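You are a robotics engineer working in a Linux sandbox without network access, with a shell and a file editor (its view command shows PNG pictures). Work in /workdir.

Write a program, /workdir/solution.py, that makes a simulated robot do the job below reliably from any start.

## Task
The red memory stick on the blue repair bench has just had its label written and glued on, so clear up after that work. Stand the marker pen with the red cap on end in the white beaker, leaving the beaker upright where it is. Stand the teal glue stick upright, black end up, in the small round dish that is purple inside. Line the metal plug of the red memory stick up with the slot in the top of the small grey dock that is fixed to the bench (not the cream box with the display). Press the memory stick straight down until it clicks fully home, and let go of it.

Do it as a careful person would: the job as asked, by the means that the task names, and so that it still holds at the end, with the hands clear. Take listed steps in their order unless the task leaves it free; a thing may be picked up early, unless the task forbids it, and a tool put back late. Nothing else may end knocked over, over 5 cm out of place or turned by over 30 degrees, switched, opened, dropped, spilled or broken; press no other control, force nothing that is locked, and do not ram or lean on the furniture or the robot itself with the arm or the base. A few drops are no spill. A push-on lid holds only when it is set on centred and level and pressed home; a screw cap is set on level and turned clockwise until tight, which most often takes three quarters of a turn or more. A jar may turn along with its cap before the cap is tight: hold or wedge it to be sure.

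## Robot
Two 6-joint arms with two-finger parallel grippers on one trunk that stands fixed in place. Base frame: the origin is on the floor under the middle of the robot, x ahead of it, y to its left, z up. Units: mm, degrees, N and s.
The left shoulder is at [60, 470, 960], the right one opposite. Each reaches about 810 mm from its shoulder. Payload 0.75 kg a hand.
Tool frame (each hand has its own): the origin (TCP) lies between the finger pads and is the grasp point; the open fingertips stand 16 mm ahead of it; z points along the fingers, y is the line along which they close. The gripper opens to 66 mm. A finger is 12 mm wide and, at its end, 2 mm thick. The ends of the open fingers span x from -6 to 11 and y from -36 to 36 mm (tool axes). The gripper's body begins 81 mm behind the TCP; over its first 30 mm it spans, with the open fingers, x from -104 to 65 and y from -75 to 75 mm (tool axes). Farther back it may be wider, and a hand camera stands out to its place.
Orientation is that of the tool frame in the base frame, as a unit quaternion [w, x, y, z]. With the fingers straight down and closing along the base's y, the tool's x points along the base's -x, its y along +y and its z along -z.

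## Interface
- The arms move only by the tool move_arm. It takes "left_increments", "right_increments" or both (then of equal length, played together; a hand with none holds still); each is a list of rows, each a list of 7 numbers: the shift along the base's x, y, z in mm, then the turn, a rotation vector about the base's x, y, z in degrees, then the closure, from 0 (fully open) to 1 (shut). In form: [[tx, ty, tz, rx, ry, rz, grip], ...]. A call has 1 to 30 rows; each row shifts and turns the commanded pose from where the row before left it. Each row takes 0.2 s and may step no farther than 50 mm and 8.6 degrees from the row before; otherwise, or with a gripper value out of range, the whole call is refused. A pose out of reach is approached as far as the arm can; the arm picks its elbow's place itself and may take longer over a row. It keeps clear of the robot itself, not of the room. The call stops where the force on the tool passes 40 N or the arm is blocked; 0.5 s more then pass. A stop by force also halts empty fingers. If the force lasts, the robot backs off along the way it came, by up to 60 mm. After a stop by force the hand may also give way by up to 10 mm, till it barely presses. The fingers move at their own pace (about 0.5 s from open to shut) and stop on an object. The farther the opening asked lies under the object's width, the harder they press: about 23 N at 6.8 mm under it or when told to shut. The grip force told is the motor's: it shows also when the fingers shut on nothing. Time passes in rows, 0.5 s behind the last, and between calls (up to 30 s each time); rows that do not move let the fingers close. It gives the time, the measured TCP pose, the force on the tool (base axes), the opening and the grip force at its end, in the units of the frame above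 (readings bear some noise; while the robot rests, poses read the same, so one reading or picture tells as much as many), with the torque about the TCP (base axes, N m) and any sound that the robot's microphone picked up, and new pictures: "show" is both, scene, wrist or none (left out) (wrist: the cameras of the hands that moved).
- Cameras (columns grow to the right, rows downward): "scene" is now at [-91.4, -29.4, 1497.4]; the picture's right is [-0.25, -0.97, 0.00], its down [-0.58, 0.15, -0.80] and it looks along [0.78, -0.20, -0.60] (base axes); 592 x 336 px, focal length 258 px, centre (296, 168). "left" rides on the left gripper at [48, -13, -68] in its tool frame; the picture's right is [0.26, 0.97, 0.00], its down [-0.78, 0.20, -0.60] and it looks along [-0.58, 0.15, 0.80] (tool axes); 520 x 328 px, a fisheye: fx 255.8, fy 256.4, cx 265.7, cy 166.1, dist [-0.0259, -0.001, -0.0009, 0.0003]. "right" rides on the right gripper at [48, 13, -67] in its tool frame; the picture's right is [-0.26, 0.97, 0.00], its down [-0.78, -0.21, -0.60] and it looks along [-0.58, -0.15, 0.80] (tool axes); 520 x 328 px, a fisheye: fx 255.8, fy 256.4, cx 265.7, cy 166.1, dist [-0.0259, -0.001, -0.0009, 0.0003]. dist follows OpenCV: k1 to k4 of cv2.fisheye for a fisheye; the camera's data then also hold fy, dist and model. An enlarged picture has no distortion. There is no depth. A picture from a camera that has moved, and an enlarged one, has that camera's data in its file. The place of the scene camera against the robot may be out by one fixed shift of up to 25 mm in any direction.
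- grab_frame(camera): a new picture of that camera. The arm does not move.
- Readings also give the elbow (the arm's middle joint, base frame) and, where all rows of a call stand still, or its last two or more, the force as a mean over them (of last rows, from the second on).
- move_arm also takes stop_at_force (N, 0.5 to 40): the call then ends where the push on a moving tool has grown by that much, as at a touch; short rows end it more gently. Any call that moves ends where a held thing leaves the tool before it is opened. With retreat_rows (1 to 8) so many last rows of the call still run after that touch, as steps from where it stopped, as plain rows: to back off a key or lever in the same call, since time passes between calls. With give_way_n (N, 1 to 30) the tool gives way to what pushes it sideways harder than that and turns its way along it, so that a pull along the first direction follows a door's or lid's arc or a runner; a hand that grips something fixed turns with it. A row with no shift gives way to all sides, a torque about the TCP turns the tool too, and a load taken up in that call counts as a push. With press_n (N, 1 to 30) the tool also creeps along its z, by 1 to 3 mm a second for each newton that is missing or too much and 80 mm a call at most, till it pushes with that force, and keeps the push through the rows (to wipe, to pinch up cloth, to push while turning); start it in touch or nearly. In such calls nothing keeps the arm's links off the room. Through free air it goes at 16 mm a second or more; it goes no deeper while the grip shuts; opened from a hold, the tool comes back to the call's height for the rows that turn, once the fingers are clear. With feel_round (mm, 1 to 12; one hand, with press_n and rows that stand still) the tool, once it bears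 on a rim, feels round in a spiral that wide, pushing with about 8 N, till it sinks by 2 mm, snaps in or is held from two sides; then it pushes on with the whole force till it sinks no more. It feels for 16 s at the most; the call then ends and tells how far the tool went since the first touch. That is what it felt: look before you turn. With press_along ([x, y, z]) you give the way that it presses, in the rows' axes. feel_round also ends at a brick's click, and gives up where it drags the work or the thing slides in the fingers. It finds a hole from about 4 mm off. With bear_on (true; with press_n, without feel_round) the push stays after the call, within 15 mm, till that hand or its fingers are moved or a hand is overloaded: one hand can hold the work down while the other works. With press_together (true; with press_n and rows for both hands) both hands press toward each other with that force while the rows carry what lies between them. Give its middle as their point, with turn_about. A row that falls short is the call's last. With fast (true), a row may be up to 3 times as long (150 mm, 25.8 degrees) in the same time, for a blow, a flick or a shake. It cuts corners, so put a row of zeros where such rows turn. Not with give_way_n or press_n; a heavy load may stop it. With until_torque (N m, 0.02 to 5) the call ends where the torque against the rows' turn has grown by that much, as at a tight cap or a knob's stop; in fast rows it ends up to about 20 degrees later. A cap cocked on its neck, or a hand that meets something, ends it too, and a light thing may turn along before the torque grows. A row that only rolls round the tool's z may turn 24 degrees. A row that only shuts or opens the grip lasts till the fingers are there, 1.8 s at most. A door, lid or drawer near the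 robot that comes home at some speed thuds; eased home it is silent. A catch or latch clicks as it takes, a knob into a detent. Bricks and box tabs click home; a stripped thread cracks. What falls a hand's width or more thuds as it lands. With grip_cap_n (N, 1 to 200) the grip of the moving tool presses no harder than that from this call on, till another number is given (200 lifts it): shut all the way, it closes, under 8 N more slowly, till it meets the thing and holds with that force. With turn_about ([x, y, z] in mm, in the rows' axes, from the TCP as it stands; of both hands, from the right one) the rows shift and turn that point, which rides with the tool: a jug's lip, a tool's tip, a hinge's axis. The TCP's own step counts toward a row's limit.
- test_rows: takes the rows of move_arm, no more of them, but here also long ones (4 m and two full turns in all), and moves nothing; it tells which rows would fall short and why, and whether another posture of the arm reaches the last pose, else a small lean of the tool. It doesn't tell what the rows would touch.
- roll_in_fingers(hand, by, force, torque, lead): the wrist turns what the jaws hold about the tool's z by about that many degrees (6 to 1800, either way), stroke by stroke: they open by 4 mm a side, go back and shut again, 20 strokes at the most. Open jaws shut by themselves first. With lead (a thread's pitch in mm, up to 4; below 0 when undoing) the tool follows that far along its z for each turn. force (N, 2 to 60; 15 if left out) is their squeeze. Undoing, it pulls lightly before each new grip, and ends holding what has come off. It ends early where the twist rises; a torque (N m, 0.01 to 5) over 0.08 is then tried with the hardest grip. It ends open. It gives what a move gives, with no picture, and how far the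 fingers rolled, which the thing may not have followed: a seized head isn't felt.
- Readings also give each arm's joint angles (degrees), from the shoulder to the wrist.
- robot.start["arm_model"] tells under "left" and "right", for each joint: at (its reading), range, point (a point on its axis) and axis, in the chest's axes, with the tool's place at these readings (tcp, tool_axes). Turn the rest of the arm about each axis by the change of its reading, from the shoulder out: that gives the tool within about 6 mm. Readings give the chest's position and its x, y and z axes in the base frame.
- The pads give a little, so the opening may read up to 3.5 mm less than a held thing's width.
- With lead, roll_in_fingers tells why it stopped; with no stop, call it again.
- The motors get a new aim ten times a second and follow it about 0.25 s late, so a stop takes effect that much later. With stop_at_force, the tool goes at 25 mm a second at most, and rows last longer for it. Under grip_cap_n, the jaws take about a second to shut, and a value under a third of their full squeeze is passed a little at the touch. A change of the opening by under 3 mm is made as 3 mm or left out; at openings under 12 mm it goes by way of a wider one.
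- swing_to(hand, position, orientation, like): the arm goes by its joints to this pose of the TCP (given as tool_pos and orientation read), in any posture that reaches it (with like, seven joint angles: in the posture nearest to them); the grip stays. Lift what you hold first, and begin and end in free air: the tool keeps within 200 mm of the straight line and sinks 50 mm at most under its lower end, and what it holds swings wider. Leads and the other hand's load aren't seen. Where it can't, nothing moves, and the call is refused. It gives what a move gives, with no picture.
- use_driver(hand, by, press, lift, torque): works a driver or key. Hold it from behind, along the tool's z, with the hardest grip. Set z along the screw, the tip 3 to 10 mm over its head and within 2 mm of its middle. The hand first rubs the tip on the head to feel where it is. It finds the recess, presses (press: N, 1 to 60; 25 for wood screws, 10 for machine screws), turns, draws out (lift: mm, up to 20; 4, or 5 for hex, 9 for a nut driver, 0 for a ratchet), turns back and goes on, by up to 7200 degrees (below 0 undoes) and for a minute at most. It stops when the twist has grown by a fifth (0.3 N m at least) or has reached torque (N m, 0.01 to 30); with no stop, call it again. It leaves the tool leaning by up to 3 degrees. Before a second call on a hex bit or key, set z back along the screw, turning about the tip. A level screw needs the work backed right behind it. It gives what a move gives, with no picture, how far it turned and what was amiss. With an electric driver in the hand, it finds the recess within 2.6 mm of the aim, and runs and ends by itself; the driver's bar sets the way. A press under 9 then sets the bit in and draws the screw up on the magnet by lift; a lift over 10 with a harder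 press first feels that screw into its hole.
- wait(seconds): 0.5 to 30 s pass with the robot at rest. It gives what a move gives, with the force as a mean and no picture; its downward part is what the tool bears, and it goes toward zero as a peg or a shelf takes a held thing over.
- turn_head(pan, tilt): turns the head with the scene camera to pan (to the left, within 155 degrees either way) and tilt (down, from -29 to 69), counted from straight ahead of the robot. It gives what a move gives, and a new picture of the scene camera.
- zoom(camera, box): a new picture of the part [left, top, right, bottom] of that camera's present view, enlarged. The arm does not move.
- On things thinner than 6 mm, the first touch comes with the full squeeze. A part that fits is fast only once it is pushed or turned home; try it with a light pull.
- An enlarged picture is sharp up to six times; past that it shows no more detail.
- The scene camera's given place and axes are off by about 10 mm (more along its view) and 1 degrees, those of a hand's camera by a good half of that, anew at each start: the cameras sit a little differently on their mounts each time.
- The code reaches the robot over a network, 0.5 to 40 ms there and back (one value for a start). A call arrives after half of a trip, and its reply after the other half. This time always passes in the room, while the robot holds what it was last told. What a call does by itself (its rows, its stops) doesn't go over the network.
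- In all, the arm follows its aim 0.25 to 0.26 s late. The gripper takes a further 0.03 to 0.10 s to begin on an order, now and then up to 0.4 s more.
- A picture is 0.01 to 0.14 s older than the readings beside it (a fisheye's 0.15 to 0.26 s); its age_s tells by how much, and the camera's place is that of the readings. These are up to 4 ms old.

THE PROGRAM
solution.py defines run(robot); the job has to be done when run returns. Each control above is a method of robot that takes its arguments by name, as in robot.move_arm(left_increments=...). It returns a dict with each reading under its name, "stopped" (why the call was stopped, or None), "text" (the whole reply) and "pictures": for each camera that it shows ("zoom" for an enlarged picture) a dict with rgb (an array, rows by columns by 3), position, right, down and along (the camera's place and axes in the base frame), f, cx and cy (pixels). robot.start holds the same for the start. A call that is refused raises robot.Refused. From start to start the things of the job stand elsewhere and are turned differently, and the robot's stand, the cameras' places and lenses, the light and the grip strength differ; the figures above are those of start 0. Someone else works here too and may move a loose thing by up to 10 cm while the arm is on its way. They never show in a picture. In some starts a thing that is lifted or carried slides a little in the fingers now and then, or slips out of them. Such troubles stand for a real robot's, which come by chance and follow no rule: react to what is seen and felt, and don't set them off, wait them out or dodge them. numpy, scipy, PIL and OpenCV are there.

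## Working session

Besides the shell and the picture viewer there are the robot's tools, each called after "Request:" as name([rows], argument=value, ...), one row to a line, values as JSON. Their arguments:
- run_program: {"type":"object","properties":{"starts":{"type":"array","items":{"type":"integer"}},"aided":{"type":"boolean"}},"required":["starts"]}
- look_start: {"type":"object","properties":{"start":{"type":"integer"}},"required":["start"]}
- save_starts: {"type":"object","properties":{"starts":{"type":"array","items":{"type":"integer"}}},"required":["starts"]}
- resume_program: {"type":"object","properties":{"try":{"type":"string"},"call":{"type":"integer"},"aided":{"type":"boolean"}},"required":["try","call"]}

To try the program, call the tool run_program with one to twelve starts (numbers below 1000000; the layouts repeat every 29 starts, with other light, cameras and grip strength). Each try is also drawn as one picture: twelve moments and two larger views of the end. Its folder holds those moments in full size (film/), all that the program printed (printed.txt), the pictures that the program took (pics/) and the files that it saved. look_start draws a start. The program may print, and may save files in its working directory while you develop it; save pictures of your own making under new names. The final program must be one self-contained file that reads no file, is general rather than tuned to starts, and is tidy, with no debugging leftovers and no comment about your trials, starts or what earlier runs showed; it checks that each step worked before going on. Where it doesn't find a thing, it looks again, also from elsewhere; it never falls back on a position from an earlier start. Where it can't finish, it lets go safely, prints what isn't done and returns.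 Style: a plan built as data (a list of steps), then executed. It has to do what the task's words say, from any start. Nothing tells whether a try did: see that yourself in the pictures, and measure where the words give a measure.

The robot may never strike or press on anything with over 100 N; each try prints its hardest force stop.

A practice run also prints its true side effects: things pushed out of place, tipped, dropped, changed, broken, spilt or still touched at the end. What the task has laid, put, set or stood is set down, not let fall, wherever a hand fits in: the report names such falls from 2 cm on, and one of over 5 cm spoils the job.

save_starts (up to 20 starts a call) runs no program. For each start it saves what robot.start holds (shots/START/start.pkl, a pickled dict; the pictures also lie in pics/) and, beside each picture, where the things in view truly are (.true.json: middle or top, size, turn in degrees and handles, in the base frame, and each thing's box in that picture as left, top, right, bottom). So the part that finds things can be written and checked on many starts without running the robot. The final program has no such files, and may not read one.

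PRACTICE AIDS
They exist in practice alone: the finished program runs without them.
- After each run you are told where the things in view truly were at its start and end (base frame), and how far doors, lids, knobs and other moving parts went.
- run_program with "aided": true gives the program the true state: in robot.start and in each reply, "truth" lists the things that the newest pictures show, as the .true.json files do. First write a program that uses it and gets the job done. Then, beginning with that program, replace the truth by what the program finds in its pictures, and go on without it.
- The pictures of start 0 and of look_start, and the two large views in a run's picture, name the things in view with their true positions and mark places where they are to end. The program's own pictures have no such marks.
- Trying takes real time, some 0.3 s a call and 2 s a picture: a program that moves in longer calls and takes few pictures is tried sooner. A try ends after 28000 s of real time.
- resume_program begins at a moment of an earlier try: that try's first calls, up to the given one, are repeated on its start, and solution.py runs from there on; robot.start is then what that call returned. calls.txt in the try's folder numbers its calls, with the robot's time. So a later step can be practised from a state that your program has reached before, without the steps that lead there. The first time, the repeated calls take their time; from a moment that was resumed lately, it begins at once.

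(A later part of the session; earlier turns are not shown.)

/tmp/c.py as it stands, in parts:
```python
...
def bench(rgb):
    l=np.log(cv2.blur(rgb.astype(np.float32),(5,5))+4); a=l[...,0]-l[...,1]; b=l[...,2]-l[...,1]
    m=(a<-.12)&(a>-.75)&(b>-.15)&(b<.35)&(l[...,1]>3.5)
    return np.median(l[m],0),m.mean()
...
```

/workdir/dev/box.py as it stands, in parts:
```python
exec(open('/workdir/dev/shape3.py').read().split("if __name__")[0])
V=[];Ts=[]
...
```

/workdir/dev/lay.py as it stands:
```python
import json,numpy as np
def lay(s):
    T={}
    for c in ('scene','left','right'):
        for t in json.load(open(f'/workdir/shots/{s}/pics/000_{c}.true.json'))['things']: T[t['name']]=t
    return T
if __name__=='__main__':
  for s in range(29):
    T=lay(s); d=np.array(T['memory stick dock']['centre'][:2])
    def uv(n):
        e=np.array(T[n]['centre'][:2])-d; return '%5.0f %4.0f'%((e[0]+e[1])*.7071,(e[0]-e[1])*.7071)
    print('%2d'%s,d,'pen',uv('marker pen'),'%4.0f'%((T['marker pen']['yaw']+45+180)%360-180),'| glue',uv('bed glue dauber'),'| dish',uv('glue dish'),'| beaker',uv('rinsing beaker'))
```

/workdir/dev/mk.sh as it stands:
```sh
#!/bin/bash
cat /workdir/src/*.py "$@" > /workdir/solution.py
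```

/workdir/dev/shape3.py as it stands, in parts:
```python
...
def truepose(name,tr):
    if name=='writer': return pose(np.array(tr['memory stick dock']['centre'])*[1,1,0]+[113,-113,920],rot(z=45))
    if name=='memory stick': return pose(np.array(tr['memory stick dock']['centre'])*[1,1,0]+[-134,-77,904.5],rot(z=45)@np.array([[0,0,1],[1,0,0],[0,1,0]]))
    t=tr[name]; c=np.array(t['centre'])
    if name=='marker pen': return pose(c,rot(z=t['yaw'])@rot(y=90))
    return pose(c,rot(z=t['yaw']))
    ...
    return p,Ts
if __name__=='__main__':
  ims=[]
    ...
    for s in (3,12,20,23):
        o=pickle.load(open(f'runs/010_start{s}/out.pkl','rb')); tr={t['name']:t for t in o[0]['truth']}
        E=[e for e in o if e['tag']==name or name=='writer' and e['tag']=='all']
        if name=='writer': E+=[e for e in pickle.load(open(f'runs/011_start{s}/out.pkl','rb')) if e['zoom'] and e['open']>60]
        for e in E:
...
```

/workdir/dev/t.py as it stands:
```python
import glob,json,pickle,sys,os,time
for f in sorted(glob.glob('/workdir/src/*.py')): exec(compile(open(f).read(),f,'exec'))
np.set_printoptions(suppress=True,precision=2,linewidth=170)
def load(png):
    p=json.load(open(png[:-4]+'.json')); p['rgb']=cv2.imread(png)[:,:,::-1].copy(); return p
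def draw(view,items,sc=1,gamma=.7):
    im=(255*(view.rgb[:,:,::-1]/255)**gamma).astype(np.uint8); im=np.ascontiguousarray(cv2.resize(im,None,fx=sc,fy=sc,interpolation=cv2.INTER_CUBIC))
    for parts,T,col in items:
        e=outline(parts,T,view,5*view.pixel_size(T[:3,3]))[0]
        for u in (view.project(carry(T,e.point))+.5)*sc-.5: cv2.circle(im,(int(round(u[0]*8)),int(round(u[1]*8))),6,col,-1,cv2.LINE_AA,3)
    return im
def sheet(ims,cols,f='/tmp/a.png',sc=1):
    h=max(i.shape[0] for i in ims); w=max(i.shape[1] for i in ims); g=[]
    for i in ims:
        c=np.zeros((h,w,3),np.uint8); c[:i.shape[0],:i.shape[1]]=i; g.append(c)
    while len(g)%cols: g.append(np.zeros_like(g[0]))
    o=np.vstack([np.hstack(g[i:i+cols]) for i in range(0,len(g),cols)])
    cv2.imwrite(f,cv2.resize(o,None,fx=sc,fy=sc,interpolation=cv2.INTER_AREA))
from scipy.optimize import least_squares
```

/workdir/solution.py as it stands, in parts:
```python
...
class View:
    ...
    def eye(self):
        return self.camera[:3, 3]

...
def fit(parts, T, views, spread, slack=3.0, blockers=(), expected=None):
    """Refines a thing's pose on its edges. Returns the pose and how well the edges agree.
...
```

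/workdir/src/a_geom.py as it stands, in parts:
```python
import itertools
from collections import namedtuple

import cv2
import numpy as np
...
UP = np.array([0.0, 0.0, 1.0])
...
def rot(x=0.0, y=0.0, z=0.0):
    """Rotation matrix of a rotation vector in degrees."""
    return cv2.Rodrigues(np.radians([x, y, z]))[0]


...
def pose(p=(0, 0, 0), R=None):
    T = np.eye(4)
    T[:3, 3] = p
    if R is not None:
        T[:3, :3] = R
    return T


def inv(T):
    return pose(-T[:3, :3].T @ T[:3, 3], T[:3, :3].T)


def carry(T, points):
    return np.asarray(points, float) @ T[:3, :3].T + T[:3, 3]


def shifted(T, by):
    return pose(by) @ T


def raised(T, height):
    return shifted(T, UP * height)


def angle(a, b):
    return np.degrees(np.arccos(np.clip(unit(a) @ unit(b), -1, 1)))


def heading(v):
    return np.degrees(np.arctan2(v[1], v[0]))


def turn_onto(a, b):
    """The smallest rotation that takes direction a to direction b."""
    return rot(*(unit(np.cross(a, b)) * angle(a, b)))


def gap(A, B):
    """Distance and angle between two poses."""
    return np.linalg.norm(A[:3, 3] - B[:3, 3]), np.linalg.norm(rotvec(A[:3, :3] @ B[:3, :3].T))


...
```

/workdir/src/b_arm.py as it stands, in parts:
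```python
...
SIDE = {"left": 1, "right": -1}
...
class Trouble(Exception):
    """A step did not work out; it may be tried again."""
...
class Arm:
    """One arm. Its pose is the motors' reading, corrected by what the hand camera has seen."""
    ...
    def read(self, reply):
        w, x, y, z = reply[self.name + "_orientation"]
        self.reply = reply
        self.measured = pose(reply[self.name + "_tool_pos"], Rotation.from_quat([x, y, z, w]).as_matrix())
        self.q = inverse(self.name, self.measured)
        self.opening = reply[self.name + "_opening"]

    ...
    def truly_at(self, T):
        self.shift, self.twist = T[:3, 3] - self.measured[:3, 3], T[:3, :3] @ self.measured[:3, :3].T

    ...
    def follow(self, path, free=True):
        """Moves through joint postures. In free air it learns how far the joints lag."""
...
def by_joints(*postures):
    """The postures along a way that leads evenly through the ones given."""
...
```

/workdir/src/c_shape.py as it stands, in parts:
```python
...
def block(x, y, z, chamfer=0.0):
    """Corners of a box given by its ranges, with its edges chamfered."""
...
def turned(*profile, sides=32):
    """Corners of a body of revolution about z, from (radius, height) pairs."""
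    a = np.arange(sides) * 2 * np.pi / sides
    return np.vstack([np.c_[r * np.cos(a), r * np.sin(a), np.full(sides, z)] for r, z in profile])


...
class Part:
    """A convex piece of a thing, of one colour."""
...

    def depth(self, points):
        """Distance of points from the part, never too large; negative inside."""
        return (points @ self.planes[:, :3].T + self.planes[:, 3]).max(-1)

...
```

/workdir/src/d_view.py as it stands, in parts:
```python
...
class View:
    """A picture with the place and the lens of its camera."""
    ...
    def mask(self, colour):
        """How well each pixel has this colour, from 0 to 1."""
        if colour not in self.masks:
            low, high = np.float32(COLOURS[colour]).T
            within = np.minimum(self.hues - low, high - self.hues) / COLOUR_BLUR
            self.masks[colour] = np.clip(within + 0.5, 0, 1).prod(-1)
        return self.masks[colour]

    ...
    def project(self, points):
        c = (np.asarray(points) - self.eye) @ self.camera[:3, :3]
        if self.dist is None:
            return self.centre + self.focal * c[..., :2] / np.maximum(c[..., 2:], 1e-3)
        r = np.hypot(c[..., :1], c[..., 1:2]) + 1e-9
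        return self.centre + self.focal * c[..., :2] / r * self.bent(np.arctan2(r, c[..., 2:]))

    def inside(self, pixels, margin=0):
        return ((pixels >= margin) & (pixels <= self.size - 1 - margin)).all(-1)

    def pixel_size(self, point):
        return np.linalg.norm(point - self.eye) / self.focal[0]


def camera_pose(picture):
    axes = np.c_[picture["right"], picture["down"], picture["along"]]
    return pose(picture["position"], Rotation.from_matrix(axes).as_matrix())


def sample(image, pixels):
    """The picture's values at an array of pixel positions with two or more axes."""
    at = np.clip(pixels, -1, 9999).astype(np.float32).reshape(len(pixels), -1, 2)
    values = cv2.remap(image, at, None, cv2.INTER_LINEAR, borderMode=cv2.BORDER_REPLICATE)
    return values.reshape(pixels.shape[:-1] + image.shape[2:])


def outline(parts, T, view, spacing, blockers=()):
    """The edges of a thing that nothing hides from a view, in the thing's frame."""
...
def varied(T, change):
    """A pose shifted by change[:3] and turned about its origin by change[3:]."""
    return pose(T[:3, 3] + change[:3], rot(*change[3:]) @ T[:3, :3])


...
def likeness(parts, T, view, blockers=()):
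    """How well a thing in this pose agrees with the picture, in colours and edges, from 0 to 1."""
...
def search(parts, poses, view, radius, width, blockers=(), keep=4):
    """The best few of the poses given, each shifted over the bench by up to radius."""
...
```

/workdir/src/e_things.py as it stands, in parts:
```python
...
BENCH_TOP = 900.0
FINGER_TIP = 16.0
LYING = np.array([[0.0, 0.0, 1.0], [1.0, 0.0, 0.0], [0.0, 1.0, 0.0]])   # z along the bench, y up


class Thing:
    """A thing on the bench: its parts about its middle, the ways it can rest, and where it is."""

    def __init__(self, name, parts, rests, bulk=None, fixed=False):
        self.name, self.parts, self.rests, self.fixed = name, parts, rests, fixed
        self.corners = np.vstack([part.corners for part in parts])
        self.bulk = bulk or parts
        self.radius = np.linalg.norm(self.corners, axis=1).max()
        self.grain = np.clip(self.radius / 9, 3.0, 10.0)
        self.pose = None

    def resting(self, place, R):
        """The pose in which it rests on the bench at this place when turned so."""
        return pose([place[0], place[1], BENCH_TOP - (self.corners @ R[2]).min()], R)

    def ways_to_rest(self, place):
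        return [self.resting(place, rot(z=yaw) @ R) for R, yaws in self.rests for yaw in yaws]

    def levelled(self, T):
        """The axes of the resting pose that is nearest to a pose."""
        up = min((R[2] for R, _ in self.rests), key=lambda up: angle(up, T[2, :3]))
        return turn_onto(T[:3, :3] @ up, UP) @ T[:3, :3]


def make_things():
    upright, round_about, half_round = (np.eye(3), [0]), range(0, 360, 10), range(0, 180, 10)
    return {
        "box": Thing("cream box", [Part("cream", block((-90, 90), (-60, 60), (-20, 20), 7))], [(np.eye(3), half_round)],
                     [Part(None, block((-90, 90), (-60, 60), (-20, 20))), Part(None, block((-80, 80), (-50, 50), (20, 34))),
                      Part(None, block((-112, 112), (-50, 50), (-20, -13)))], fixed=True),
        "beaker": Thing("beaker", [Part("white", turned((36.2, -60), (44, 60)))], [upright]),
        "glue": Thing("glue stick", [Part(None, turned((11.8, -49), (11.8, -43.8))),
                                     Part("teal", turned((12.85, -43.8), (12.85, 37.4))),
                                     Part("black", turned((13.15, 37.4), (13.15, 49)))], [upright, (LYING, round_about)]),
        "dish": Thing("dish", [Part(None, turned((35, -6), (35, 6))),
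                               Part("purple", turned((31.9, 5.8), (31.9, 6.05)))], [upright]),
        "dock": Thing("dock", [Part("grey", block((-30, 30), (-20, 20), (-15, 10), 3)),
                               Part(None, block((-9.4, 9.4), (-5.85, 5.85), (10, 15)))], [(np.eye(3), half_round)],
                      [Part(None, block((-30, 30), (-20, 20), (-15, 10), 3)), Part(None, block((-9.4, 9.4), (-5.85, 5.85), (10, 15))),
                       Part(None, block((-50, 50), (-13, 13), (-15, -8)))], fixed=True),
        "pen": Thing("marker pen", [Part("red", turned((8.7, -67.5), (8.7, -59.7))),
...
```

```bash
cd /workdir && python - <<'E'
s=open('/workdir/src/e_things.py').read()
s=s[:s.index('class Thing:')]+'''class Thing:
    """A thing on the bench: its visible parts about its middle, how it can rest, and where it is."""

    def __init__(self, name, parts, rests, bulk=None, fixed=False):
        self.name, self.parts, self.rests, self.fixed = name, parts, rests, fixed
        self.bulk = [Part(None, corners) for corners in bulk] if bulk else parts   # what the hand must avoid
        self.corners = np.vstack([part.corners for part in parts])
        self.width, _, self.length = np.ptp(self.corners, axis=0)
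        self.radius = max(np.linalg.norm(part.corners, axis=1).max() for part in self.bulk)
        self.grain = np.clip(self.radius / 9, 3.0, 10.0)
        self.pose = None
        self.inside = None   # the thing that it has been put into

    def resting(self, place, R):
        """The pose in which it rests on the bench at this place when turned so."""
        return pose([place[0], place[1], BENCH_TOP - (self.corners @ R[2]).min()], R)

    def ways_to_rest(self, place):
        return [self.resting(place, rot(z=yaw) @ R) for R, yaws in self.rests for yaw in yaws]

    def levelled(self, T):
        """The resting pose that is nearest to a pose."""
        up = min((R[2] for R, _ in self.rests), key=lambda up: angle(up, T[2, :3]))
        return self.resting(T[:3, 3], turn_onto(T[:3, :3] @ up, UP) @ T[:3, :3])

    def distance(self, points):
        """How near the nearest of the points comes to it, up to FAR."""
        near = points[np.linalg.norm(points - self.pose[:3, 3], axis=1) < self.radius + FAR]
        near = carry(inv(self.pose), near)
        return min(part.depth(near).min(initial=FAR) for part in self.bulk)


def make_things():
    upright, level, lying = (np.eye(3), [0]), (np.eye(3), range(0, 180, 10)), (LYING, range(0, 360, 10))
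    case = block((-90, 90), (-60, 60), (-20, 20), 7)
    body, slot = block((-30, 30), (-20, 20), (-15, 10), 3), block((-9.4, 9.4), (-5.85, 5.85), (10, 15))
    stave = np.array([(r + thick, r * side, z) for r, z in ((33, -60), (40.5, 60))
                      for thick in (0, 3.5) for side in (-0.29, 0.29)])
    return {
        "box": Thing("cream box", [Part("cream", case)], [level], fixed=True,
                     bulk=[case, block((-80, 80), (-50, 50), (20, 36)), block((-112, 112), (-50, 50), (-20, -14))]),
        "beaker": Thing("beaker", [Part("white", turned((36.2, -60), (44, 60)))], [upright],
                        bulk=[stave @ rot(z=a) for a in range(0, 360, 30)]),
        "glue": Thing("glue stick", [Part(None, turned((11.8, -49), (11.8, -43.8))),
                                     Part("teal", turned((12.85, -43.8), (12.85, 37.4))),
                                     Part("black", turned((13.15, 37.4), (13.15, 49)))], [upright, lying]),
        "dish": Thing("dish", [Part(None, turned((35, -6), (35, 6))),
                               Part("purple", turned((31.9, 5.8), (31.9, 6.05)))], [upright]),
        "dock": Thing("dock", [Part("grey", body), Part(None, slot)], [level], fixed=True,
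                      bulk=[body, slot, block((-50, 50), (-13, 13), (-15, -9))]),
        "pen": Thing("marker pen", [Part("red", turned((8.7, -67.5), (8.7, -59.7))),
                                    Part("white", turned((8.7, -59.7), (8.7, 18.6))),
                                    Part("red", turned((9.15, 20.8), (9.15, 63.3), (7, 67.5)))], [lying]),
        "stick": Thing("memory stick", [Part("red", block((-9, 9), (-4.5, 4.5), (-11.5, 20.5), 2)),
                                        Part("metal", block((-6, 6), (-2.25, 2.25), (-20.5, -11.5)))], [lying]),
    }


@lru_cache(maxsize=None)
def finger_parts(opening):
    """The front and the rear pieces of both fingers, in the tool frame."""
    tip = [(x, y, FINGER_TIP) for x in (-4.9, 4.9) for y in (0, 1.7)]
    middle = [(-18.5, 3.8, -22), (16.4, 3.8, -22), (-14.5, 18.8, -22), (12.5, 18.8, -22)]
    root = [(x, y, -75) for x in (-32, 30) for y in (9, 30)]
    return [[Part("black", (np.array(piece) + [0, opening / 2, 0]) * [1, side, 1], creases=False) for side in (-1, 1)]
            for piece in (tip + middle, middle + root)]


HAND_BODY = Part(None, np.vstack([block((-28, 28), (-75, 75), (-105, -78)), block((-104, 0), (-27, 27), (-135, -81)),
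                                  turned((45, -105), (45, -230), sides=8)]))
HAND_CAMERA = Part(None, block((40, 66), (-28, 28), (-105, -65)))


def surface(parts, spacing):
    """Points spread over the surfaces of parts."""
    points = []
    for part in parts:
        for a, b, c in part.corners[ConvexHull(part.corners).simplices]:
            n = 1 + int(np.linalg.norm([a - b, b - c, c - a], axis=1).max() / spacing)
            points += [a + (b - a) * i / n + (c - a) * j / n for i in range(n + 1) for j in range(n + 1 - i)]
    corners = np.vstack([part.corners for part in parts])
    _, first = np.unique(np.round(np.array(points) / spacing), axis=0, return_index=True)
    return np.vstack([corners, np.array(points)[first]])


@lru_cache(maxsize=None)
def hand_points(opening):
    front, rear = finger_parts(opening)
    return np.vstack([surface(front, 6), surface([*rear, HAND_BODY, HAND_CAMERA], 14)])


'''
s=s.replace('FINGER_TIP = 16.0\n','FINGER_TIP = 16.0\nFAR = 45.0   # distances beyond this count as clear\n')
open('/workdir/src/e_things.py','w').write(s)
s=open('/workdir/src/a_geom.py').read()
s=s.replace("from collections import namedtuple\n","from collections import namedtuple\nfrom functools import lru_cache\n")
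open('/workdir/src/a_geom.py','w').write(s)
E
cat > src/f_look.py <<'E'
# ----------------------------------------------------------------- looking

SURE = 0.6                                # likeness from which a thing counts as seen
ON_BENCH = (20, 20, 0.5, 0.5, 0.5, 10)    # how far a fit may stray, in mm and degrees
NEAR_BENCH = (20, 20, 4, 1, 1, 10)
FREE = (25, 25, 25, 4, 4, 4)
WORK_AREA, WORK_RADIUS = np.array([500.0, 0.0]), 450.0


def locate(parts, guesses, view, radius, grain, spread, blockers=(), keep=4):
    """The pose near the guesses that is most like the picture, and its likeness."""
    best = None, 0.0
    for T in search(parts, guesses, view, radius, grain, blockers if radius < 50 else (), keep):
        for slack in (2.5 * grain, grain):
            T = fit(parts, T, view, spread, slack, blockers)
        best = max(best, (T, likeness(parts, T, view, blockers)), key=lambda item: item[1])
    return best


class Workshop:
    """The robot and what it knows about the things on the bench."""

    def __init__(self, robot):
        self.robot = robot
        self.arms = {name: Arm(robot, name) for name in SIDE}
        self.things = make_things()
        self.lenses = {name: View(picture) for name, picture in robot.start["pictures"].items()}
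        self.head_given = self.lenses["scene"].camera
        self.head_fix = np.eye(4)
        self.head_start = robot.start["head pan, tilt"]

    def standing(self, *but):
        """The things whose places are known and that no hand holds."""
        held = [arm.held for arm in self.arms.values()]
        return [thing for thing in self.things.values() if thing.pose is not None and thing not in [*held, *but]]

    def placed(self, camera, given):
        """Where a camera truly is, from the place that its picture gives."""
        if camera == "scene":
            return self.head_fix @ given
        arm = self.arms[camera]
        mount = np.eye(4) if arm.mount is None else arm.mount
        return arm.pose @ mount @ pose(arm.camera[:3, 3], arm.measured[:3, :3].T @ given[:3, :3])

    def picture(self, camera, thing=None, at=None, margin=25.0):
        """A new view from a camera: the whole of it, or the part round a thing."""
        lens = self.lenses[camera]
        if thing is None:
            reply = self.robot.grab_frame(camera=camera)
        else:
            arm = self.arms.get(camera)
            lens.camera = self.placed(camera, arm.measured @ arm.camera if arm else self.head_given)
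            at = thing.pose if at is None else at
            pixels = lens.project(carry(at, thing.corners))
            border = margin / lens.pixel_size(at[:3, 3])
            low, high = np.clip([pixels.min(0) - border, pixels.max(0) + border], 0, lens.size)
            half = np.minimum(np.maximum((high - low) / 2, [50, 30]), lens.size / 2)
            middle = np.clip((low + high) / 2, half, lens.size - half)
            reply = self.robot.zoom(camera=camera, box=[int(v) for v in np.r_[middle - half, middle + half]])
        picture, = reply["pictures"].values()
        return View(picture, self.placed(camera, camera_pose(picture)))

    def blockers(self, camera, *but):
        """The parts that may hide something from a camera, each with its pose."""
        found = [(part, thing.pose) for thing in self.standing(*but) for part in thing.parts]
        for name, arm in self.arms.items():
            front, rear = finger_parts(round(arm.opening))
            if camera in (name, "scene"):
                found += [(part, arm.pose) for part in front + rear + [HAND_BODY, HAND_CAMERA] * (camera == "scene")]
                if arm.held and arm.held not in but:
                    found += [(part, arm.pose @ arm.hold) for part in arm.held.parts]
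        return found

    def vacant(self, thing, T):
        """Whether no other thing is known to fill the place of this pose."""
        points = carry(T, 0.8 * thing.corners)
        return all(other.distance(points) > -3 for other in self.standing(thing) if other.name != "dish")

    def candidates(self, thing, view, camera, place, radius):
        """Resting poses of a thing round a place that a view makes likely."""
        grain = max(thing.grain, 1.3 * view.pixel_size(np.r_[place[:2], BENCH_TOP]))
        reach = min(radius, 150.0)
        cells = np.arange(-radius + reach, radius - reach + 1, 1.2 * reach) if radius > reach else [0]
        poses = [T for x in cells for y in cells for T in thing.ways_to_rest(place[:2] + [x, y])]
        return [T for T in search(thing.parts, poses, view, reach, grain, keep=8) if self.vacant(thing, T)][:4]

    def confirm(self, thing, camera, guess, radius=12.0, spread=ON_BENCH):
        """Looks closely where a thing is thought to be. Returns its pose, or None."""
        view = self.picture(camera, thing, guess, radius + 12)
        guesses = [varied(guess, np.array([0, 0, 0, 0, 0, yaw])) for yaw in (0, -12, 12, 180)]
        T, like = locate(thing.parts, guesses, view, radius, thing.grain, spread, self.blockers(camera, thing))
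        return T if like > SURE else None

    def level_head(self, guess):
        """Corrects the scene camera's height and tilt so that the fixed box stands on the bench."""
        box = self.things["box"]
        T = self.confirm(box, "scene", guess, 30.0, FREE)
        if T is not None:
            box.pose = box.levelled(T) if box.pose is None else min(
                (box.pose, box.pose @ pose(R=rot(z=180))), key=lambda B: gap(B, T)[1])
            self.head_fix = box.pose @ inv(T) @ self.head_fix
        return T is not None

    def survey(self, camera="scene"):
        """Finds the things with one camera. Returns those that it does not see."""
        wide, unseen = self.picture(camera), []
        box = self.things["box"]
        if box.pose is None:
            given = inv(self.head_fix) @ wide.camera
            if not any(self.level_head(T) for T in self.candidates(box, wide, camera, WORK_AREA, WORK_RADIUS)):
                return list(self.things.values())
            wide.camera = self.head_fix @ given
        held = [arm.held for arm in self.arms.values()]
        for thing in self.things.values():
            if thing in held or thing.inside or thing.fixed and thing.pose is not None:
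                continue
            T = None if thing.pose is None else self.confirm(thing, camera, thing.pose)
            if T is None:
                found = (self.confirm(thing, camera, guess)
                         for guess in self.candidates(thing, wide, camera, WORK_AREA, WORK_RADIUS))
                T = next((T for T in found if T is not None and self.vacant(thing, T)), None)
            if T is None:
                unseen.append(thing)
            else:
                thing.pose = thing.levelled(T)
        return unseen

    def calibrate(self, arm, view):
        """Finds how the hand camera sits on its mount, from the outline of the fingers."""
        front, rear = finger_parts(round(arm.opening))
        camera, view.camera = view.camera, inv(arm.pose) @ view.camera
        found = []
        for T in search(front, [pose((0, 0, z)) for z in range(-24, 25, 3)], view, 20, 2.0, keep=3):
            for _ in range(2):
                T = fit(front, T, view, (6, 6, 6, 0.5, 0.5, 0.5), 4, [(part, T) for part in rear])
            found.append((likeness(front, T, view, [(part, T) for part in rear]), T))
        like, T = max(found, key=lambda item: item[0], default=(0, None))
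        if like < 0.8:
            raise Trouble(f"the {arm.name} camera does not show its fingers clearly")
        arm.mount = inv(T)
        view.camera = arm.pose @ arm.mount @ view.camera

    def take_bearings(self, arm, radius=25.0):
        """Corrects an arm's pose by what its camera sees of the known things. Returns the view."""
        view = self.picture(arm.name)
        if arm.mount is None:
            self.calibrate(arm, view)
            radius = 60.0
        things = [thing for thing in self.standing() if not thing.inside]
        origin = pose(np.mean([thing.pose[:3, 3] for thing in things], axis=0))
        parts = [part.moved(inv(origin) @ thing.pose) for thing in things for part in thing.parts]
        guesses = [varied(origin, np.array([0, 0, z, 0, 0, yaw])) for z in (0, -12, 12) for yaw in (0, -4, 4)]
        T, like = locate(parts, guesses, view, radius, 7.0, FREE, self.blockers(arm.name, *self.standing()), keep=2)
        if like > 0.45:
            arm.truly_at(origin @ inv(T) @ arm.pose)
            view.camera = origin @ inv(T) @ view.camera
        return view


E
python - <<'E'
s=open('/workdir/src/c_shape.py').read()
s=s.replace('''    def depth(self''','''    def moved(self, T):
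        return Part(self.colour, carry(T, self.corners))

    def depth(self''')
open('/workdir/src/c_shape.py','w').write(s)
E
cat > dev/e8.py <<'E'
import pickle,time
def run(robot):
    log=open('log.txt','w')
    def P(*a): print(*a,file=log,flush=True)
    np.set_printoptions(suppress=True,precision=1,linewidth=170)
    W=Workshop(robot)
    for a in W.arms.values():
        if abs(a.q-a.parked).max()>2: a.follow(by_joints(a.q,a.parked))
    global locate
    old=locate
    def loc(parts,*a,**k):
        r=old(parts,*a,**k); P('   like',parts[0].colour,len(parts),round(r[1],2)); return r
    locate=loc
    t=time.process_time(); un=W.survey(); P('unseen',[u.name for u in un],time.process_time()-t)
    tr={t['name']:t for t in robot.start['truth']}
    d=np.array(tr['memory stick dock']['centre']); off=W.things['box'].pose[:3,3]-(d*[1,1,0]+[127.3,-127.3,920]); P('off',off)
    tr['memory stick']=dict(centre=d*[1,1,0]+[-134,-77,904.5])
    for n,k in {'marker pen':'pen','rinsing beaker':'beaker','bed glue dauber':'glue','glue dish':'dish','memory stick':'stick','memory stick dock':'dock'}.items():
        T=W.things[k].pose
        if T is not None: P(k,T[:3,3]-off-tr[n]['centre'],round(heading(T[:3,2 if k in('pen','stick') else 0]),1),tr[n].get('yaw'))
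E
dev/mk.sh dev/e8.py; cat > /tmp/v.py <<'E'
exec(open('/workdir/dev/t.py').read())
exec(open('/workdir/dev/lay.py').read().split('if __name')[0])
names={'marker pen':'pen','rinsing beaker':'beaker','bed glue dauber':'glue','glue dish':'dish','memory stick':'stick','memory stick dock':'dock'}
class R: pass
for s in range(29):
    r=R(); r.start=pickle.load(open(f'shots/{s}/start.pkl','rb')); W=Workshop(r); v=W.lenses['scene']; L=lay(s); d=np.array(L['memory stick dock']['centre'])*[1,1,0]
    L['memory stick']=dict(centre=d+[-134,-77,904.5]); t=time.time()
    b=W.things['box']; c=W.candidates(b,v,'scene',WORK_AREA,WORK_RADIUS); off=c[0][:3,3]-d-[127,-127,920]; out=[off[:2].round()]; b.pose=c[0]
    for n,k in names.items():
        c=W.candidates(W.things[k],v,'scene',WORK_AREA,WORK_RADIUS)
        e=[np.linalg.norm((T[:3,3]-off-L[n]['centre'])) for T in c]
        out.append((k,int(np.argmin(e)),int(min(e))) if e else (k,'none'))
    print(s,*out,round(time.time()-t,1))
E
python /tmp/v.py
```

```text
Still running in the background as job /tmp/bash_jobs.1000/14542f87698d (pid 2172).
```

```bash
cat /tmp/bash_jobs.1000/14542f87698d/stdout /tmp/bash_jobs.1000/14542f87698d/stderr; kill -- -$(cat /tmp/bash_jobs.1000/14542f87698d/pid); nproc; cd /workdir; sed -i 's/for s in range(29):/for s in range(1):/' /tmp/v.py; timeout 200 python -m cProfile -s tottime /tmp/v.py | head -25
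```

```text
2
0 [2. 8.] ('pen', 0, 3) ('beaker', 0, 3) ('glue', 0, 6) ('dish', 0, 9) ('stick', 2, 4) ('dock', 0, 1) 53.9
         2132124 function calls (2115468 primitive calls) in 54.791 seconds

   Ordered by: internal time

   ncalls  tottime  percall  cumtime  percall filename:lineno(function)
    11696   23.119    0.002   23.151    0.002 d_view.py:50(project)
   106844    8.218    0.000    8.218    0.000 {method 'reduce' of 'numpy.ufunc' objects}
    14016    7.230    0.001   30.250    0.002 d_view.py:105(<genexpr>)
    11696    3.700    0.000   10.680    0.001 d_view.py:57(inside)
     9344    3.441    0.000    3.441    0.000 {remap}
     2352    1.646    0.001   52.226    0.022 d_view.py:93(contrast)
    18131    1.319    0.000    1.319    0.000 _methods.py:98(_clip)
    21104    0.959    0.000    0.959    0.000 {method 'astype' of 'numpy.ndarray' objects}
        7    0.780    0.111   53.841    7.692 d_view.py:186(search)
     5568    0.455    0.000    1.670    0.000 c_shape.py:51(edges)
     8768    0.257    0.000    0.358    0.000 c_shape.py:45(hides)
     2352    0.248    0.000    2.406    0.001 d_view.py:76(outline)
     9344    0.225    0.000    6.156    0.001 d_view.py:69(sample)
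    11786    0.215    0.000    0.229    0.000 a_geom.py:42(carry)
    91/88    0.158    0.002    0.165    0.002 {built-in method _imp.create_dynamic}
     5568    0.144    0.000    0.454    0.000 numeric.py:1556(cross)
    23581    0.139    0.000    0.247    0.000 _linalg.py:2623(norm)
    33547    0.103    0.000    0.149    0.000 numeric.py:1420(normalize_axis_tuple)
    16708    0.090    0.000    0.293    0.000 a_geom.py:16(unit)
```

```bash
cd /workdir && python - <<'E'
s=open('/workdir/src/f_look.py').read()
a=s.index('    def candidates('); b=s.index('    def confirm(')
s=s[:a]+'''    def candidates(self, thing, view):
        """Resting poses of a thing that a view makes likely, sought at the patches of its colour."""
        key = thing.parts[0]
        pixel = view.pixel_size(np.r_[WORK_AREA.mean(0), BENCH_TOP])
        grain, size = max(thing.grain, 1.3 * pixel), np.median(np.ptp(key.corners, axis=0)) / pixel
        patch, around, bench = (cv2.GaussianBlur(view.mask(colour), (0, 0), share * size)
                                for colour, share in ((key.colour, 0.25), (key.colour, 0.9), ("bench", 0.9)))
        merit = (patch - around) * np.minimum(bench, 0.3)
        grid = np.mgrid[tuple(slice(low, high, 4) for low, high in WORK_AREA.T)].reshape(2, -1).T
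        poses = []
        for R, yaws in thing.rests:
            ways = [thing.resting((0, 0), rot(z=yaw) @ R) for yaw in yaws]
            places = np.c_[grid, np.full(len(grid), carry(ways[0], key.corners.mean(0))[2])]
            pixels = view.project(places)
            score = sample(merit, pixels[None])[0] * view.inside(pixels)
            for _ in range(8):
                place = places[score.argmax()]
                if score.max() > 0.01:
                    poses += [shifted(T, place - carry(T, key.corners.mean(0))) for T in ways]
                score[np.linalg.norm(places - place, axis=1) < max(25, 0.5 * size * pixel)] = 0
        found = search(thing.parts, poses, view, 3.5 * grain, grain, keep=12)
        return [T for T in found if self.vacant(thing, T)][:4]

'''+s[b:]
s=s.replace("WORK_AREA, WORK_RADIUS = np.array([500.0, 0.0]), 450.0","WORK_AREA = np.array([[120.0, -500.0], [950.0, 500.0]])")
s=s.replace("self.candidates(box, wide, camera, WORK_AREA, WORK_RADIUS)","self.candidates(box, wide)")
s=s.replace('''                found = (self.confirm(thing, camera, guess)
                         for guess in self.candidates(thing, wide, camera, WORK_AREA, WORK_RADIUS))''','''                found = (self.confirm(thing, camera, guess) for guess in self.candidates(thing, wide))''')
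open('/workdir/src/f_look.py','w').write(s)
s=open('/workdir/src/e_things.py').read()
s=s.replace('''[Part(None, turned((11.8, -49), (11.8, -43.8))),
                                     Part("teal", turned((12.85, -43.8), (12.85, 37.4))),''','''[Part("teal", turned((12.85, -43.8), (12.85, 37.4))),
                                     Part(None, turned((11.8, -49), (11.8, -43.8))),''')
s=s.replace('''[Part(None, turned((35, -6), (35, 6))),
                               Part("purple", turned((31.9, 5.8), (31.9, 6.05)))]''','''[Part("purple", turned((31.9, 5.8), (31.9, 6.05))),
                               Part(None, turned((35, -6), (35, 6)))]''')
s=s.replace('''[Part("red", turned((8.7, -67.5), (8.7, -59.7))),
                                    Part("white", turned((8.7, -59.7), (8.7, 18.6))),
                                    Part("red", turned((9.15, 20.8), (9.15, 63.3), (7, 67.5)))]''','''[Part("red", turned((9.15, 20.8), (9.15, 63.3), (7, 67.5))),
                                    Part("white", turned((8.7, -59.7), (8.7, 18.6))),
                                    Part("red", turned((8.7, -67.5), (8.7, -59.7)))]''')
a=s.index('    def ways_to_rest'); b=s.index('    def levelled')
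s=s[:a]+s[b:]
open('/workdir/src/e_things.py','w').write(s)
E
sed -i "s/for s in range(1):/for s in range(29):/; s/,v,'scene',WORK_AREA,WORK_RADIUS)/,v)/g" /tmp/v.py; cp /tmp/v.py dev/wide.py; timeout 400 python -u /tmp/v.py
```

```text
Traceback (most recent call last):
  File "/tmp/v.py", line 8, in <module>
    b=W.things['box']; c=W.candidates(b,v); off=c[0][:3,3]-d-[127,-127,920]; out=[off[:2].round()]; b.pose=c[0]
                         ~~~~~~~~~~~~^^^^^
  File "/workdir/src/f_look.py", line 93, in candidates
    score = sample(merit, pixels[None])[0] * view.inside(pixels)
            ~~~~~~^^^^^^^^^^^^^^^^^^^^^
  File "/workdir/src/d_view.py", line 72, in sample
    values = cv2.remap(image, at, None, cv2.INTER_LINEAR, borderMode=cv2.BORDER_REPLICATE)
cv2.error: OpenCV(4.12.0) /io/opencv/modules/imgproc/src/imgwarp.cpp:1713: error: (-215:Assertion failed) dst.cols < SHRT_MAX && dst.rows < SHRT_MAX && src.cols < SHRT_MAX && src.rows < SHRT_MAX in function 'remap'
```

```bash
cd /workdir && python - <<'E'
s=open('/workdir/src/f_look.py').read()
s=s.replace('''        grid = np.mgrid[tuple(slice(low, high, 4) for low, high in WORK_AREA.T)].reshape(2, -1).T
''','''        grid = np.mgrid[tuple(slice(low, high, 4) for low, high in WORK_AREA.T)].T
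''').replace('''            places = np.c_[grid, np.full(len(grid), carry(ways[0], key.corners.mean(0))[2])]
''','''            places = np.insert(grid, 2, carry(ways[0], key.corners.mean(0))[2], axis=-1)
''').replace("sample(merit, pixels[None])[0]","sample(merit, pixels)").replace("place = places[score.argmax()]","place = places[np.unravel_index(score.argmax(), score.shape)]").replace("np.linalg.norm(places - place, axis=1)","np.linalg.norm(places - place, axis=-1)")
open('/workdir/src/f_look.py','w').write(s)
E
timeout 400 python -u dev/wide.py
```

```text
0 [6. 9.] ('pen', 0, 4) ('beaker', 0, 5) ('glue', 0, 8) ('dish', 0, 13) ('stick', 1, 4) ('dock', 0, 6) 1.4
1 [ 5. 16.] ('pen', 0, 4) ('beaker', 0, 7) ('glue', 0, 4) ('dish', 0, 10) ('stick', 1, 5) ('dock', 0, 375) 2.3
2 [9. 1.] ('pen', 0, 9) ('beaker', 0, 4) ('glue', 0, 7) ('dish', 0, 7) ('stick', 2, 5) ('dock', 0, 6) 1.2
3 [ 42. -32.] ('pen', 0, 15) ('beaker', 0, 13) ('glue', 0, 18) ('dish', 2, 7) ('stick', 1, 13) ('dock', 2, 1) 1.5
4 [66. 13.] ('pen', 0, 27) ('beaker', 0, 18) ('glue', 0, 20) ('dish', 0, 11) ('stick', 2, 18) ('dock', 0, 13) 1.4
5 [16. 24.] ('pen', 0, 14) ('beaker', 0, 16) ('glue', 0, 12) ('dish', 0, 14) ('stick', 0, 6) ('dock', 0, 3) 1.4
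6 [18.  5.] ('pen', 1, 9) ('beaker', 0, 8) ('glue', 0, 10) ('dish', 0, 10) ('stick', 1, 1) ('dock', 1, 2) 1.5
7 [35.  4.] ('pen', 0, 9) ('beaker', 0, 7) ('glue', 0, 7) ('dish', 0, 10) ('stick', 0, 6) ('dock', 0, 5) 1.5
8 [-54.  28.] ('pen', 0, 15) ('beaker', 0, 15) ('glue', 1, 11) ('dish', 0, 9) ('stick', 0, 19) ('dock', 1, 350) 1.3
9 [ 2. -4.] ('pen', 0, 2) ('beaker', 0, 4) ('glue', 0, 7) ('dish', 0, 13) ('stick', 0, 5) ('dock', 1, 6) 1.2
10 [67. -7.] ('pen', 0, 7) ('beaker', 0, 11) ('glue', 0, 11) ('dish', 0, 5) ('stick', 2, 9) ('dock', 2, 8) 1.3
11 [19. 11.] ('pen', 0, 6) ('beaker', 0, 4) ('glue', 0, 8) ('dish', 0, 10) ('stick', 0, 4) ('dock', 2, 2) 2.4
12 [30. 25.] ('pen', 0, 7) ('beaker', 0, 17) ('glue', 0, 7) ('dish', 0, 3) ('stick', 2, 3) ('dock', 1, 7) 1.2
13 [14. -4.] ('pen', 0, 12) ('beaker', 0, 13) ('glue', 0, 7) ('dish', 0, 4) ('stick', 0, 6) ('dock', 1, 6) 1.2
14 [38. 17.] ('pen', 0, 13) ('beaker', 0, 18) ('glue', 0, 13) ('dish', 0, 7) ('stick', 2, 12) ('dock', 3, 8) 1.2
15 [71. -3.] ('pen', 0, 26) ('beaker', 0, 17) ('glue', 0, 18) ('dish', 2, 6) ('stick', 0, 21) ('dock', 0, 9) 1.6
16 [17. -9.] ('pen', 2, 4) ('beaker', 0, 7) ('glue', 0, 14) ('dish', 1, 9) ('stick', 0, 9) ('dock', 0, 6) 1.3
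17 [50. -4.] ('pen', 0, 11) ('beaker', 0, 9) ('glue', 0, 7) ('dish', 0, 13) ('stick', 1, 12) ('dock', 3, 5) 2.0
18 [53. -3.] ('pen', 0, 16) ('beaker', 0, 5) ('glue', 0, 13) ('dish', 0, 10) ('stick', 2, 7) ('dock', 3, 412) 1.9
19 [ 12. -18.] ('pen', 0, 11) ('beaker', 0, 13) ('glue', 0, 13) ('dish', 0, 16) ('stick', 1, 14) ('dock', 0, 11) 1.3
20 [46. 21.] ('pen', 0, 17) ('beaker', 0, 18) ('glue', 0, 16) ('dish', 0, 12) ('stick', 0, 13) ('dock', 0, 4) 1.4
21 [24. 16.] ('pen', 0, 7) ('beaker', 0, 15) ('glue', 0, 9) ('dish', 0, 6) ('stick', 1, 8) ('dock', 1, 306) 1.6
22 [16. 10.] ('pen', 0, 16) ('beaker', 0, 8) ('glue', 0, 14) ('dish', 0, 10) ('stick', 1, 10) ('dock', 2, 2) 1.6
23 [-5. -7.] ('pen', 0, 5) ('beaker', 0, 1) ('glue', 1, 2) ('dish', 0, 4) ('stick', 3, 1) ('dock', 1, 372) 1.1
24 [42. 30.] ('pen', 0, 11) ('beaker', 0, 5) ('glue', 0, 12) ('dish', 0, 9) ('stick', 0, 10) ('dock', 2, 377) 1.4
25 [ 58. -27.] ('pen', 0, 16) ('beaker', 0, 19) ('glue', 0, 8) ('dish', 0, 4) ('stick', 0, 11) ('dock', 3, 7) 1.5
26 [ 51. -17.] ('pen', 0, 13) ('beaker', 0, 13) ('glue', 0, 14) ('dish', 3, 10) ('stick', 1, 9) ('dock', 1, 298) 1.4
27 [34. 28.] ('pen', 0, 11) ('beaker', 0, 14) ('glue', 0, 7) ('dish', 1, 14) ('stick', 3, 5) ('dock', 3, 6) 1.2
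28 [66. 12.] ('pen', 3, 11) ('beaker', 0, 19) ('glue', 0, 14) ('dish', 0, 9) ('stick', 1, 12) ('dock', 3, 6) 1.2
```

```bash
cd /workdir && cat > dev/col.py <<'E'
exec(open('/workdir/dev/shape3.py').read().split("if __name__")[0].replace('def locate','def locate0'))
TH=make_things(); names={'marker pen':'pen','rinsing beaker':'beaker','bed glue dauber':'glue','glue dish':'dish','memory stick':'stick','memory stick dock':'dock','writer':'box'}
acc={}; ims=[]
for s in (3,12,20,22,23,26):
    o=pickle.load(open(f'runs/010_start{s}/out.pkl','rb')); tr={t['name']:t for t in o[0]['truth']}
    E=[e for e in o if not e['tag'].startswith('wide')]
    if s in (3,12,20,23): E+=[dict(e,tag='011') for e in pickle.load(open(f'runs/011_start{s}/out.pkl','rb')) if e['zoom'] and e['open']>60]
    for e in E:
        v=View(e['pic'])
        for n,k in names.items():
            th=TH[k]; G=truepose(n,tr) if k!='box' else shifted(truepose(n,tr),[14,-14,0])
            if not v.inside(v.project(carry(G,th.corners))).all(): continue
            T,g=locate(th.parts,[raised(G,h) for h in (-10,5,20,35)],v,45,th.grain,FREE)
            acc.setdefault(('like',k),[]).append(round(g,2))
            if k=='dock' and T is not None and len(ims)<24:
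                im=draw(v,[(th.parts,T,(0,255,255))]); u=v.project(T[:3,3]); w=int(60/v.pixel_size(T[:3,3])); 
                im=cv2.getRectSubPix(im,(2*w,int(1.5*w)),(float(u[0]),float(u[1]))); im=cv2.resize(im,(280,210),interpolation=cv2.INTER_CUBIC); cv2.putText(im,'%.2f'%g,(3,15),0,.6,(0,0,255),2); ims.append(im)
            if g<.66: continue
            ed=outline(th.parts,T,v,2)[0]
            for i,p in enumerate(th.parts):
                m=ed.rim&(ed.part==i)
                if p.colour and m.any():
                    u=v.project(carry(T,ed.point[m]-2.2*ed.outward[m])); acc.setdefault((k,p.colour),[]).append(sample(v.hues,u[None])[0])
for k,L in acc.items():
    if k[0]=='like': print(k,sorted(L)); continue
    X=np.vstack(L); print(k,len(L),*[np.percentile(X[:,j],[3,15,50,85,97]).round(2) for j in range(3)])
sheet(ims,6)
E
python dev/col.py
```

```text
('like', 'pen') [0.3, 0.47, 0.51, 0.82, 0.86, 0.88, 0.88, 0.89, 0.9, 0.91, 0.91, 0.92, 0.92, 0.92, 0.93, 0.93, 0.93, 0.94, 0.94, 0.94, 0.94, 0.94, 0.94, 0.95, 0.95, 0.97, 0.97, 0.98]
('pen', 'red') 50 [0.38 1.39 1.71 2.22 2.51] [-0.5  -0.35 -0.21 -0.05  0.11] [-2.51 -1.96 -1.15 -0.84  0.13]
('pen', 'white') 25 [0.23 0.28 0.31 0.34 0.63] [-0.12 -0.11 -0.1  -0.06 -0.03] [-0.09  0.11  0.41  0.57  0.62]
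('like', 'beaker') [0.56, 0.7, 0.73, 0.75, 0.79, 0.81, 0.85, 0.86, 0.86, 0.87, 0.9, 0.9, 0.9, 0.91, 0.92, 0.92, 0.93, 0.93, 0.94, 0.94, 0.96, 0.97]
('beaker', 'white') 21 [0.24 0.27 0.3  0.32 0.33] [-0.1  -0.08 -0.07 -0.05 -0.02] [-0.18  0.03  0.25  0.47  0.53]
('like', 'glue') [0.79, 0.83, 0.83, 0.86, 0.86, 0.87, 0.87, 0.88, 0.92, 0.93, 0.94, 0.94, 0.94, 0.95, 0.95, 0.95, 0.96]
('glue', 'teal') 17 [-1.12 -0.91 -0.67 -0.44  0.  ] [-0.02  0.02  0.04  0.09  0.13] [-1.55 -0.62 -0.4  -0.22 -0.15]
('glue', 'black') 17 [-0.6  -0.28  0.25  0.34  0.41] [-0.36 -0.2  -0.08  0.17  0.3 ] [-2.49 -2.21 -1.67 -1.2  -0.42]
('like', 'dish') [0.0, 0.0, 0.4, 0.42, 0.44, 0.59, 0.66, 0.71, 0.74, 0.75, 0.76, 0.76, 0.77, 0.77, 0.82, 0.82, 0.84, 0.86, 0.86, 0.88, 0.88, 0.9, 0.91, 0.91, 0.91, 0.91, 0.91, 0.92, 0.92, 0.93, 0.93, 0.93, 0.94, 0.94, 0.96]
('dish', 'purple') 28 [0.41 0.45 0.49 0.57 0.65] [0.29 0.32 0.4  0.53 0.69] [-1.32 -0.98 -0.66 -0.34 -0.2 ]
('like', 'stick') [0.46, 0.86, 0.88, 0.89, 0.9, 0.9, 0.9, 0.9, 0.91, 0.91, 0.91, 0.91, 0.93, 0.95, 0.95, 0.96]
('stick', 'red') 15 [1.5  1.82 2.04 2.74 3.03] [-0.51 -0.37 -0.19  0.01  0.4 ] [-2.84 -2.6  -1.45 -1.29 -1.01]
('stick', 'metal') 15 [-0.22  0.1   0.33  0.38  0.49] [-0.12 -0.11 -0.08 -0.02  0.04] [-0.72 -0.41 -0.05  0.24  0.28]
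('like', 'dock') [0.27, 0.29, 0.36, 0.41, 0.41, 0.41, 0.44, 0.46, 0.49, 0.49, 0.5, 0.51, 0.52, 0.59, 0.62, 0.62, 0.63, 0.64, 0.71, 0.71, 0.72, 0.75, 0.75, 0.76]
('dock', 'grey') 6 [-0.11  0.04  0.28  0.31  0.32] [-0.1  -0.09 -0.07 -0.    0.11] [-1.57 -1.17 -0.28 -0.12 -0.07]
('like', 'box') [0.57, 0.63, 0.64, 0.69, 0.83, 0.84, 0.86, 0.86, 0.9, 0.93, 0.94, 0.94, 0.96, 0.96, 0.97, 0.97, 0.98]
('box', 'cream') 14 [0.26 0.29 0.33 0.35 0.36] [-0.23 -0.2  -0.18 -0.16 -0.13] [-1.42 -0.26  0.22  0.5   0.55]
```

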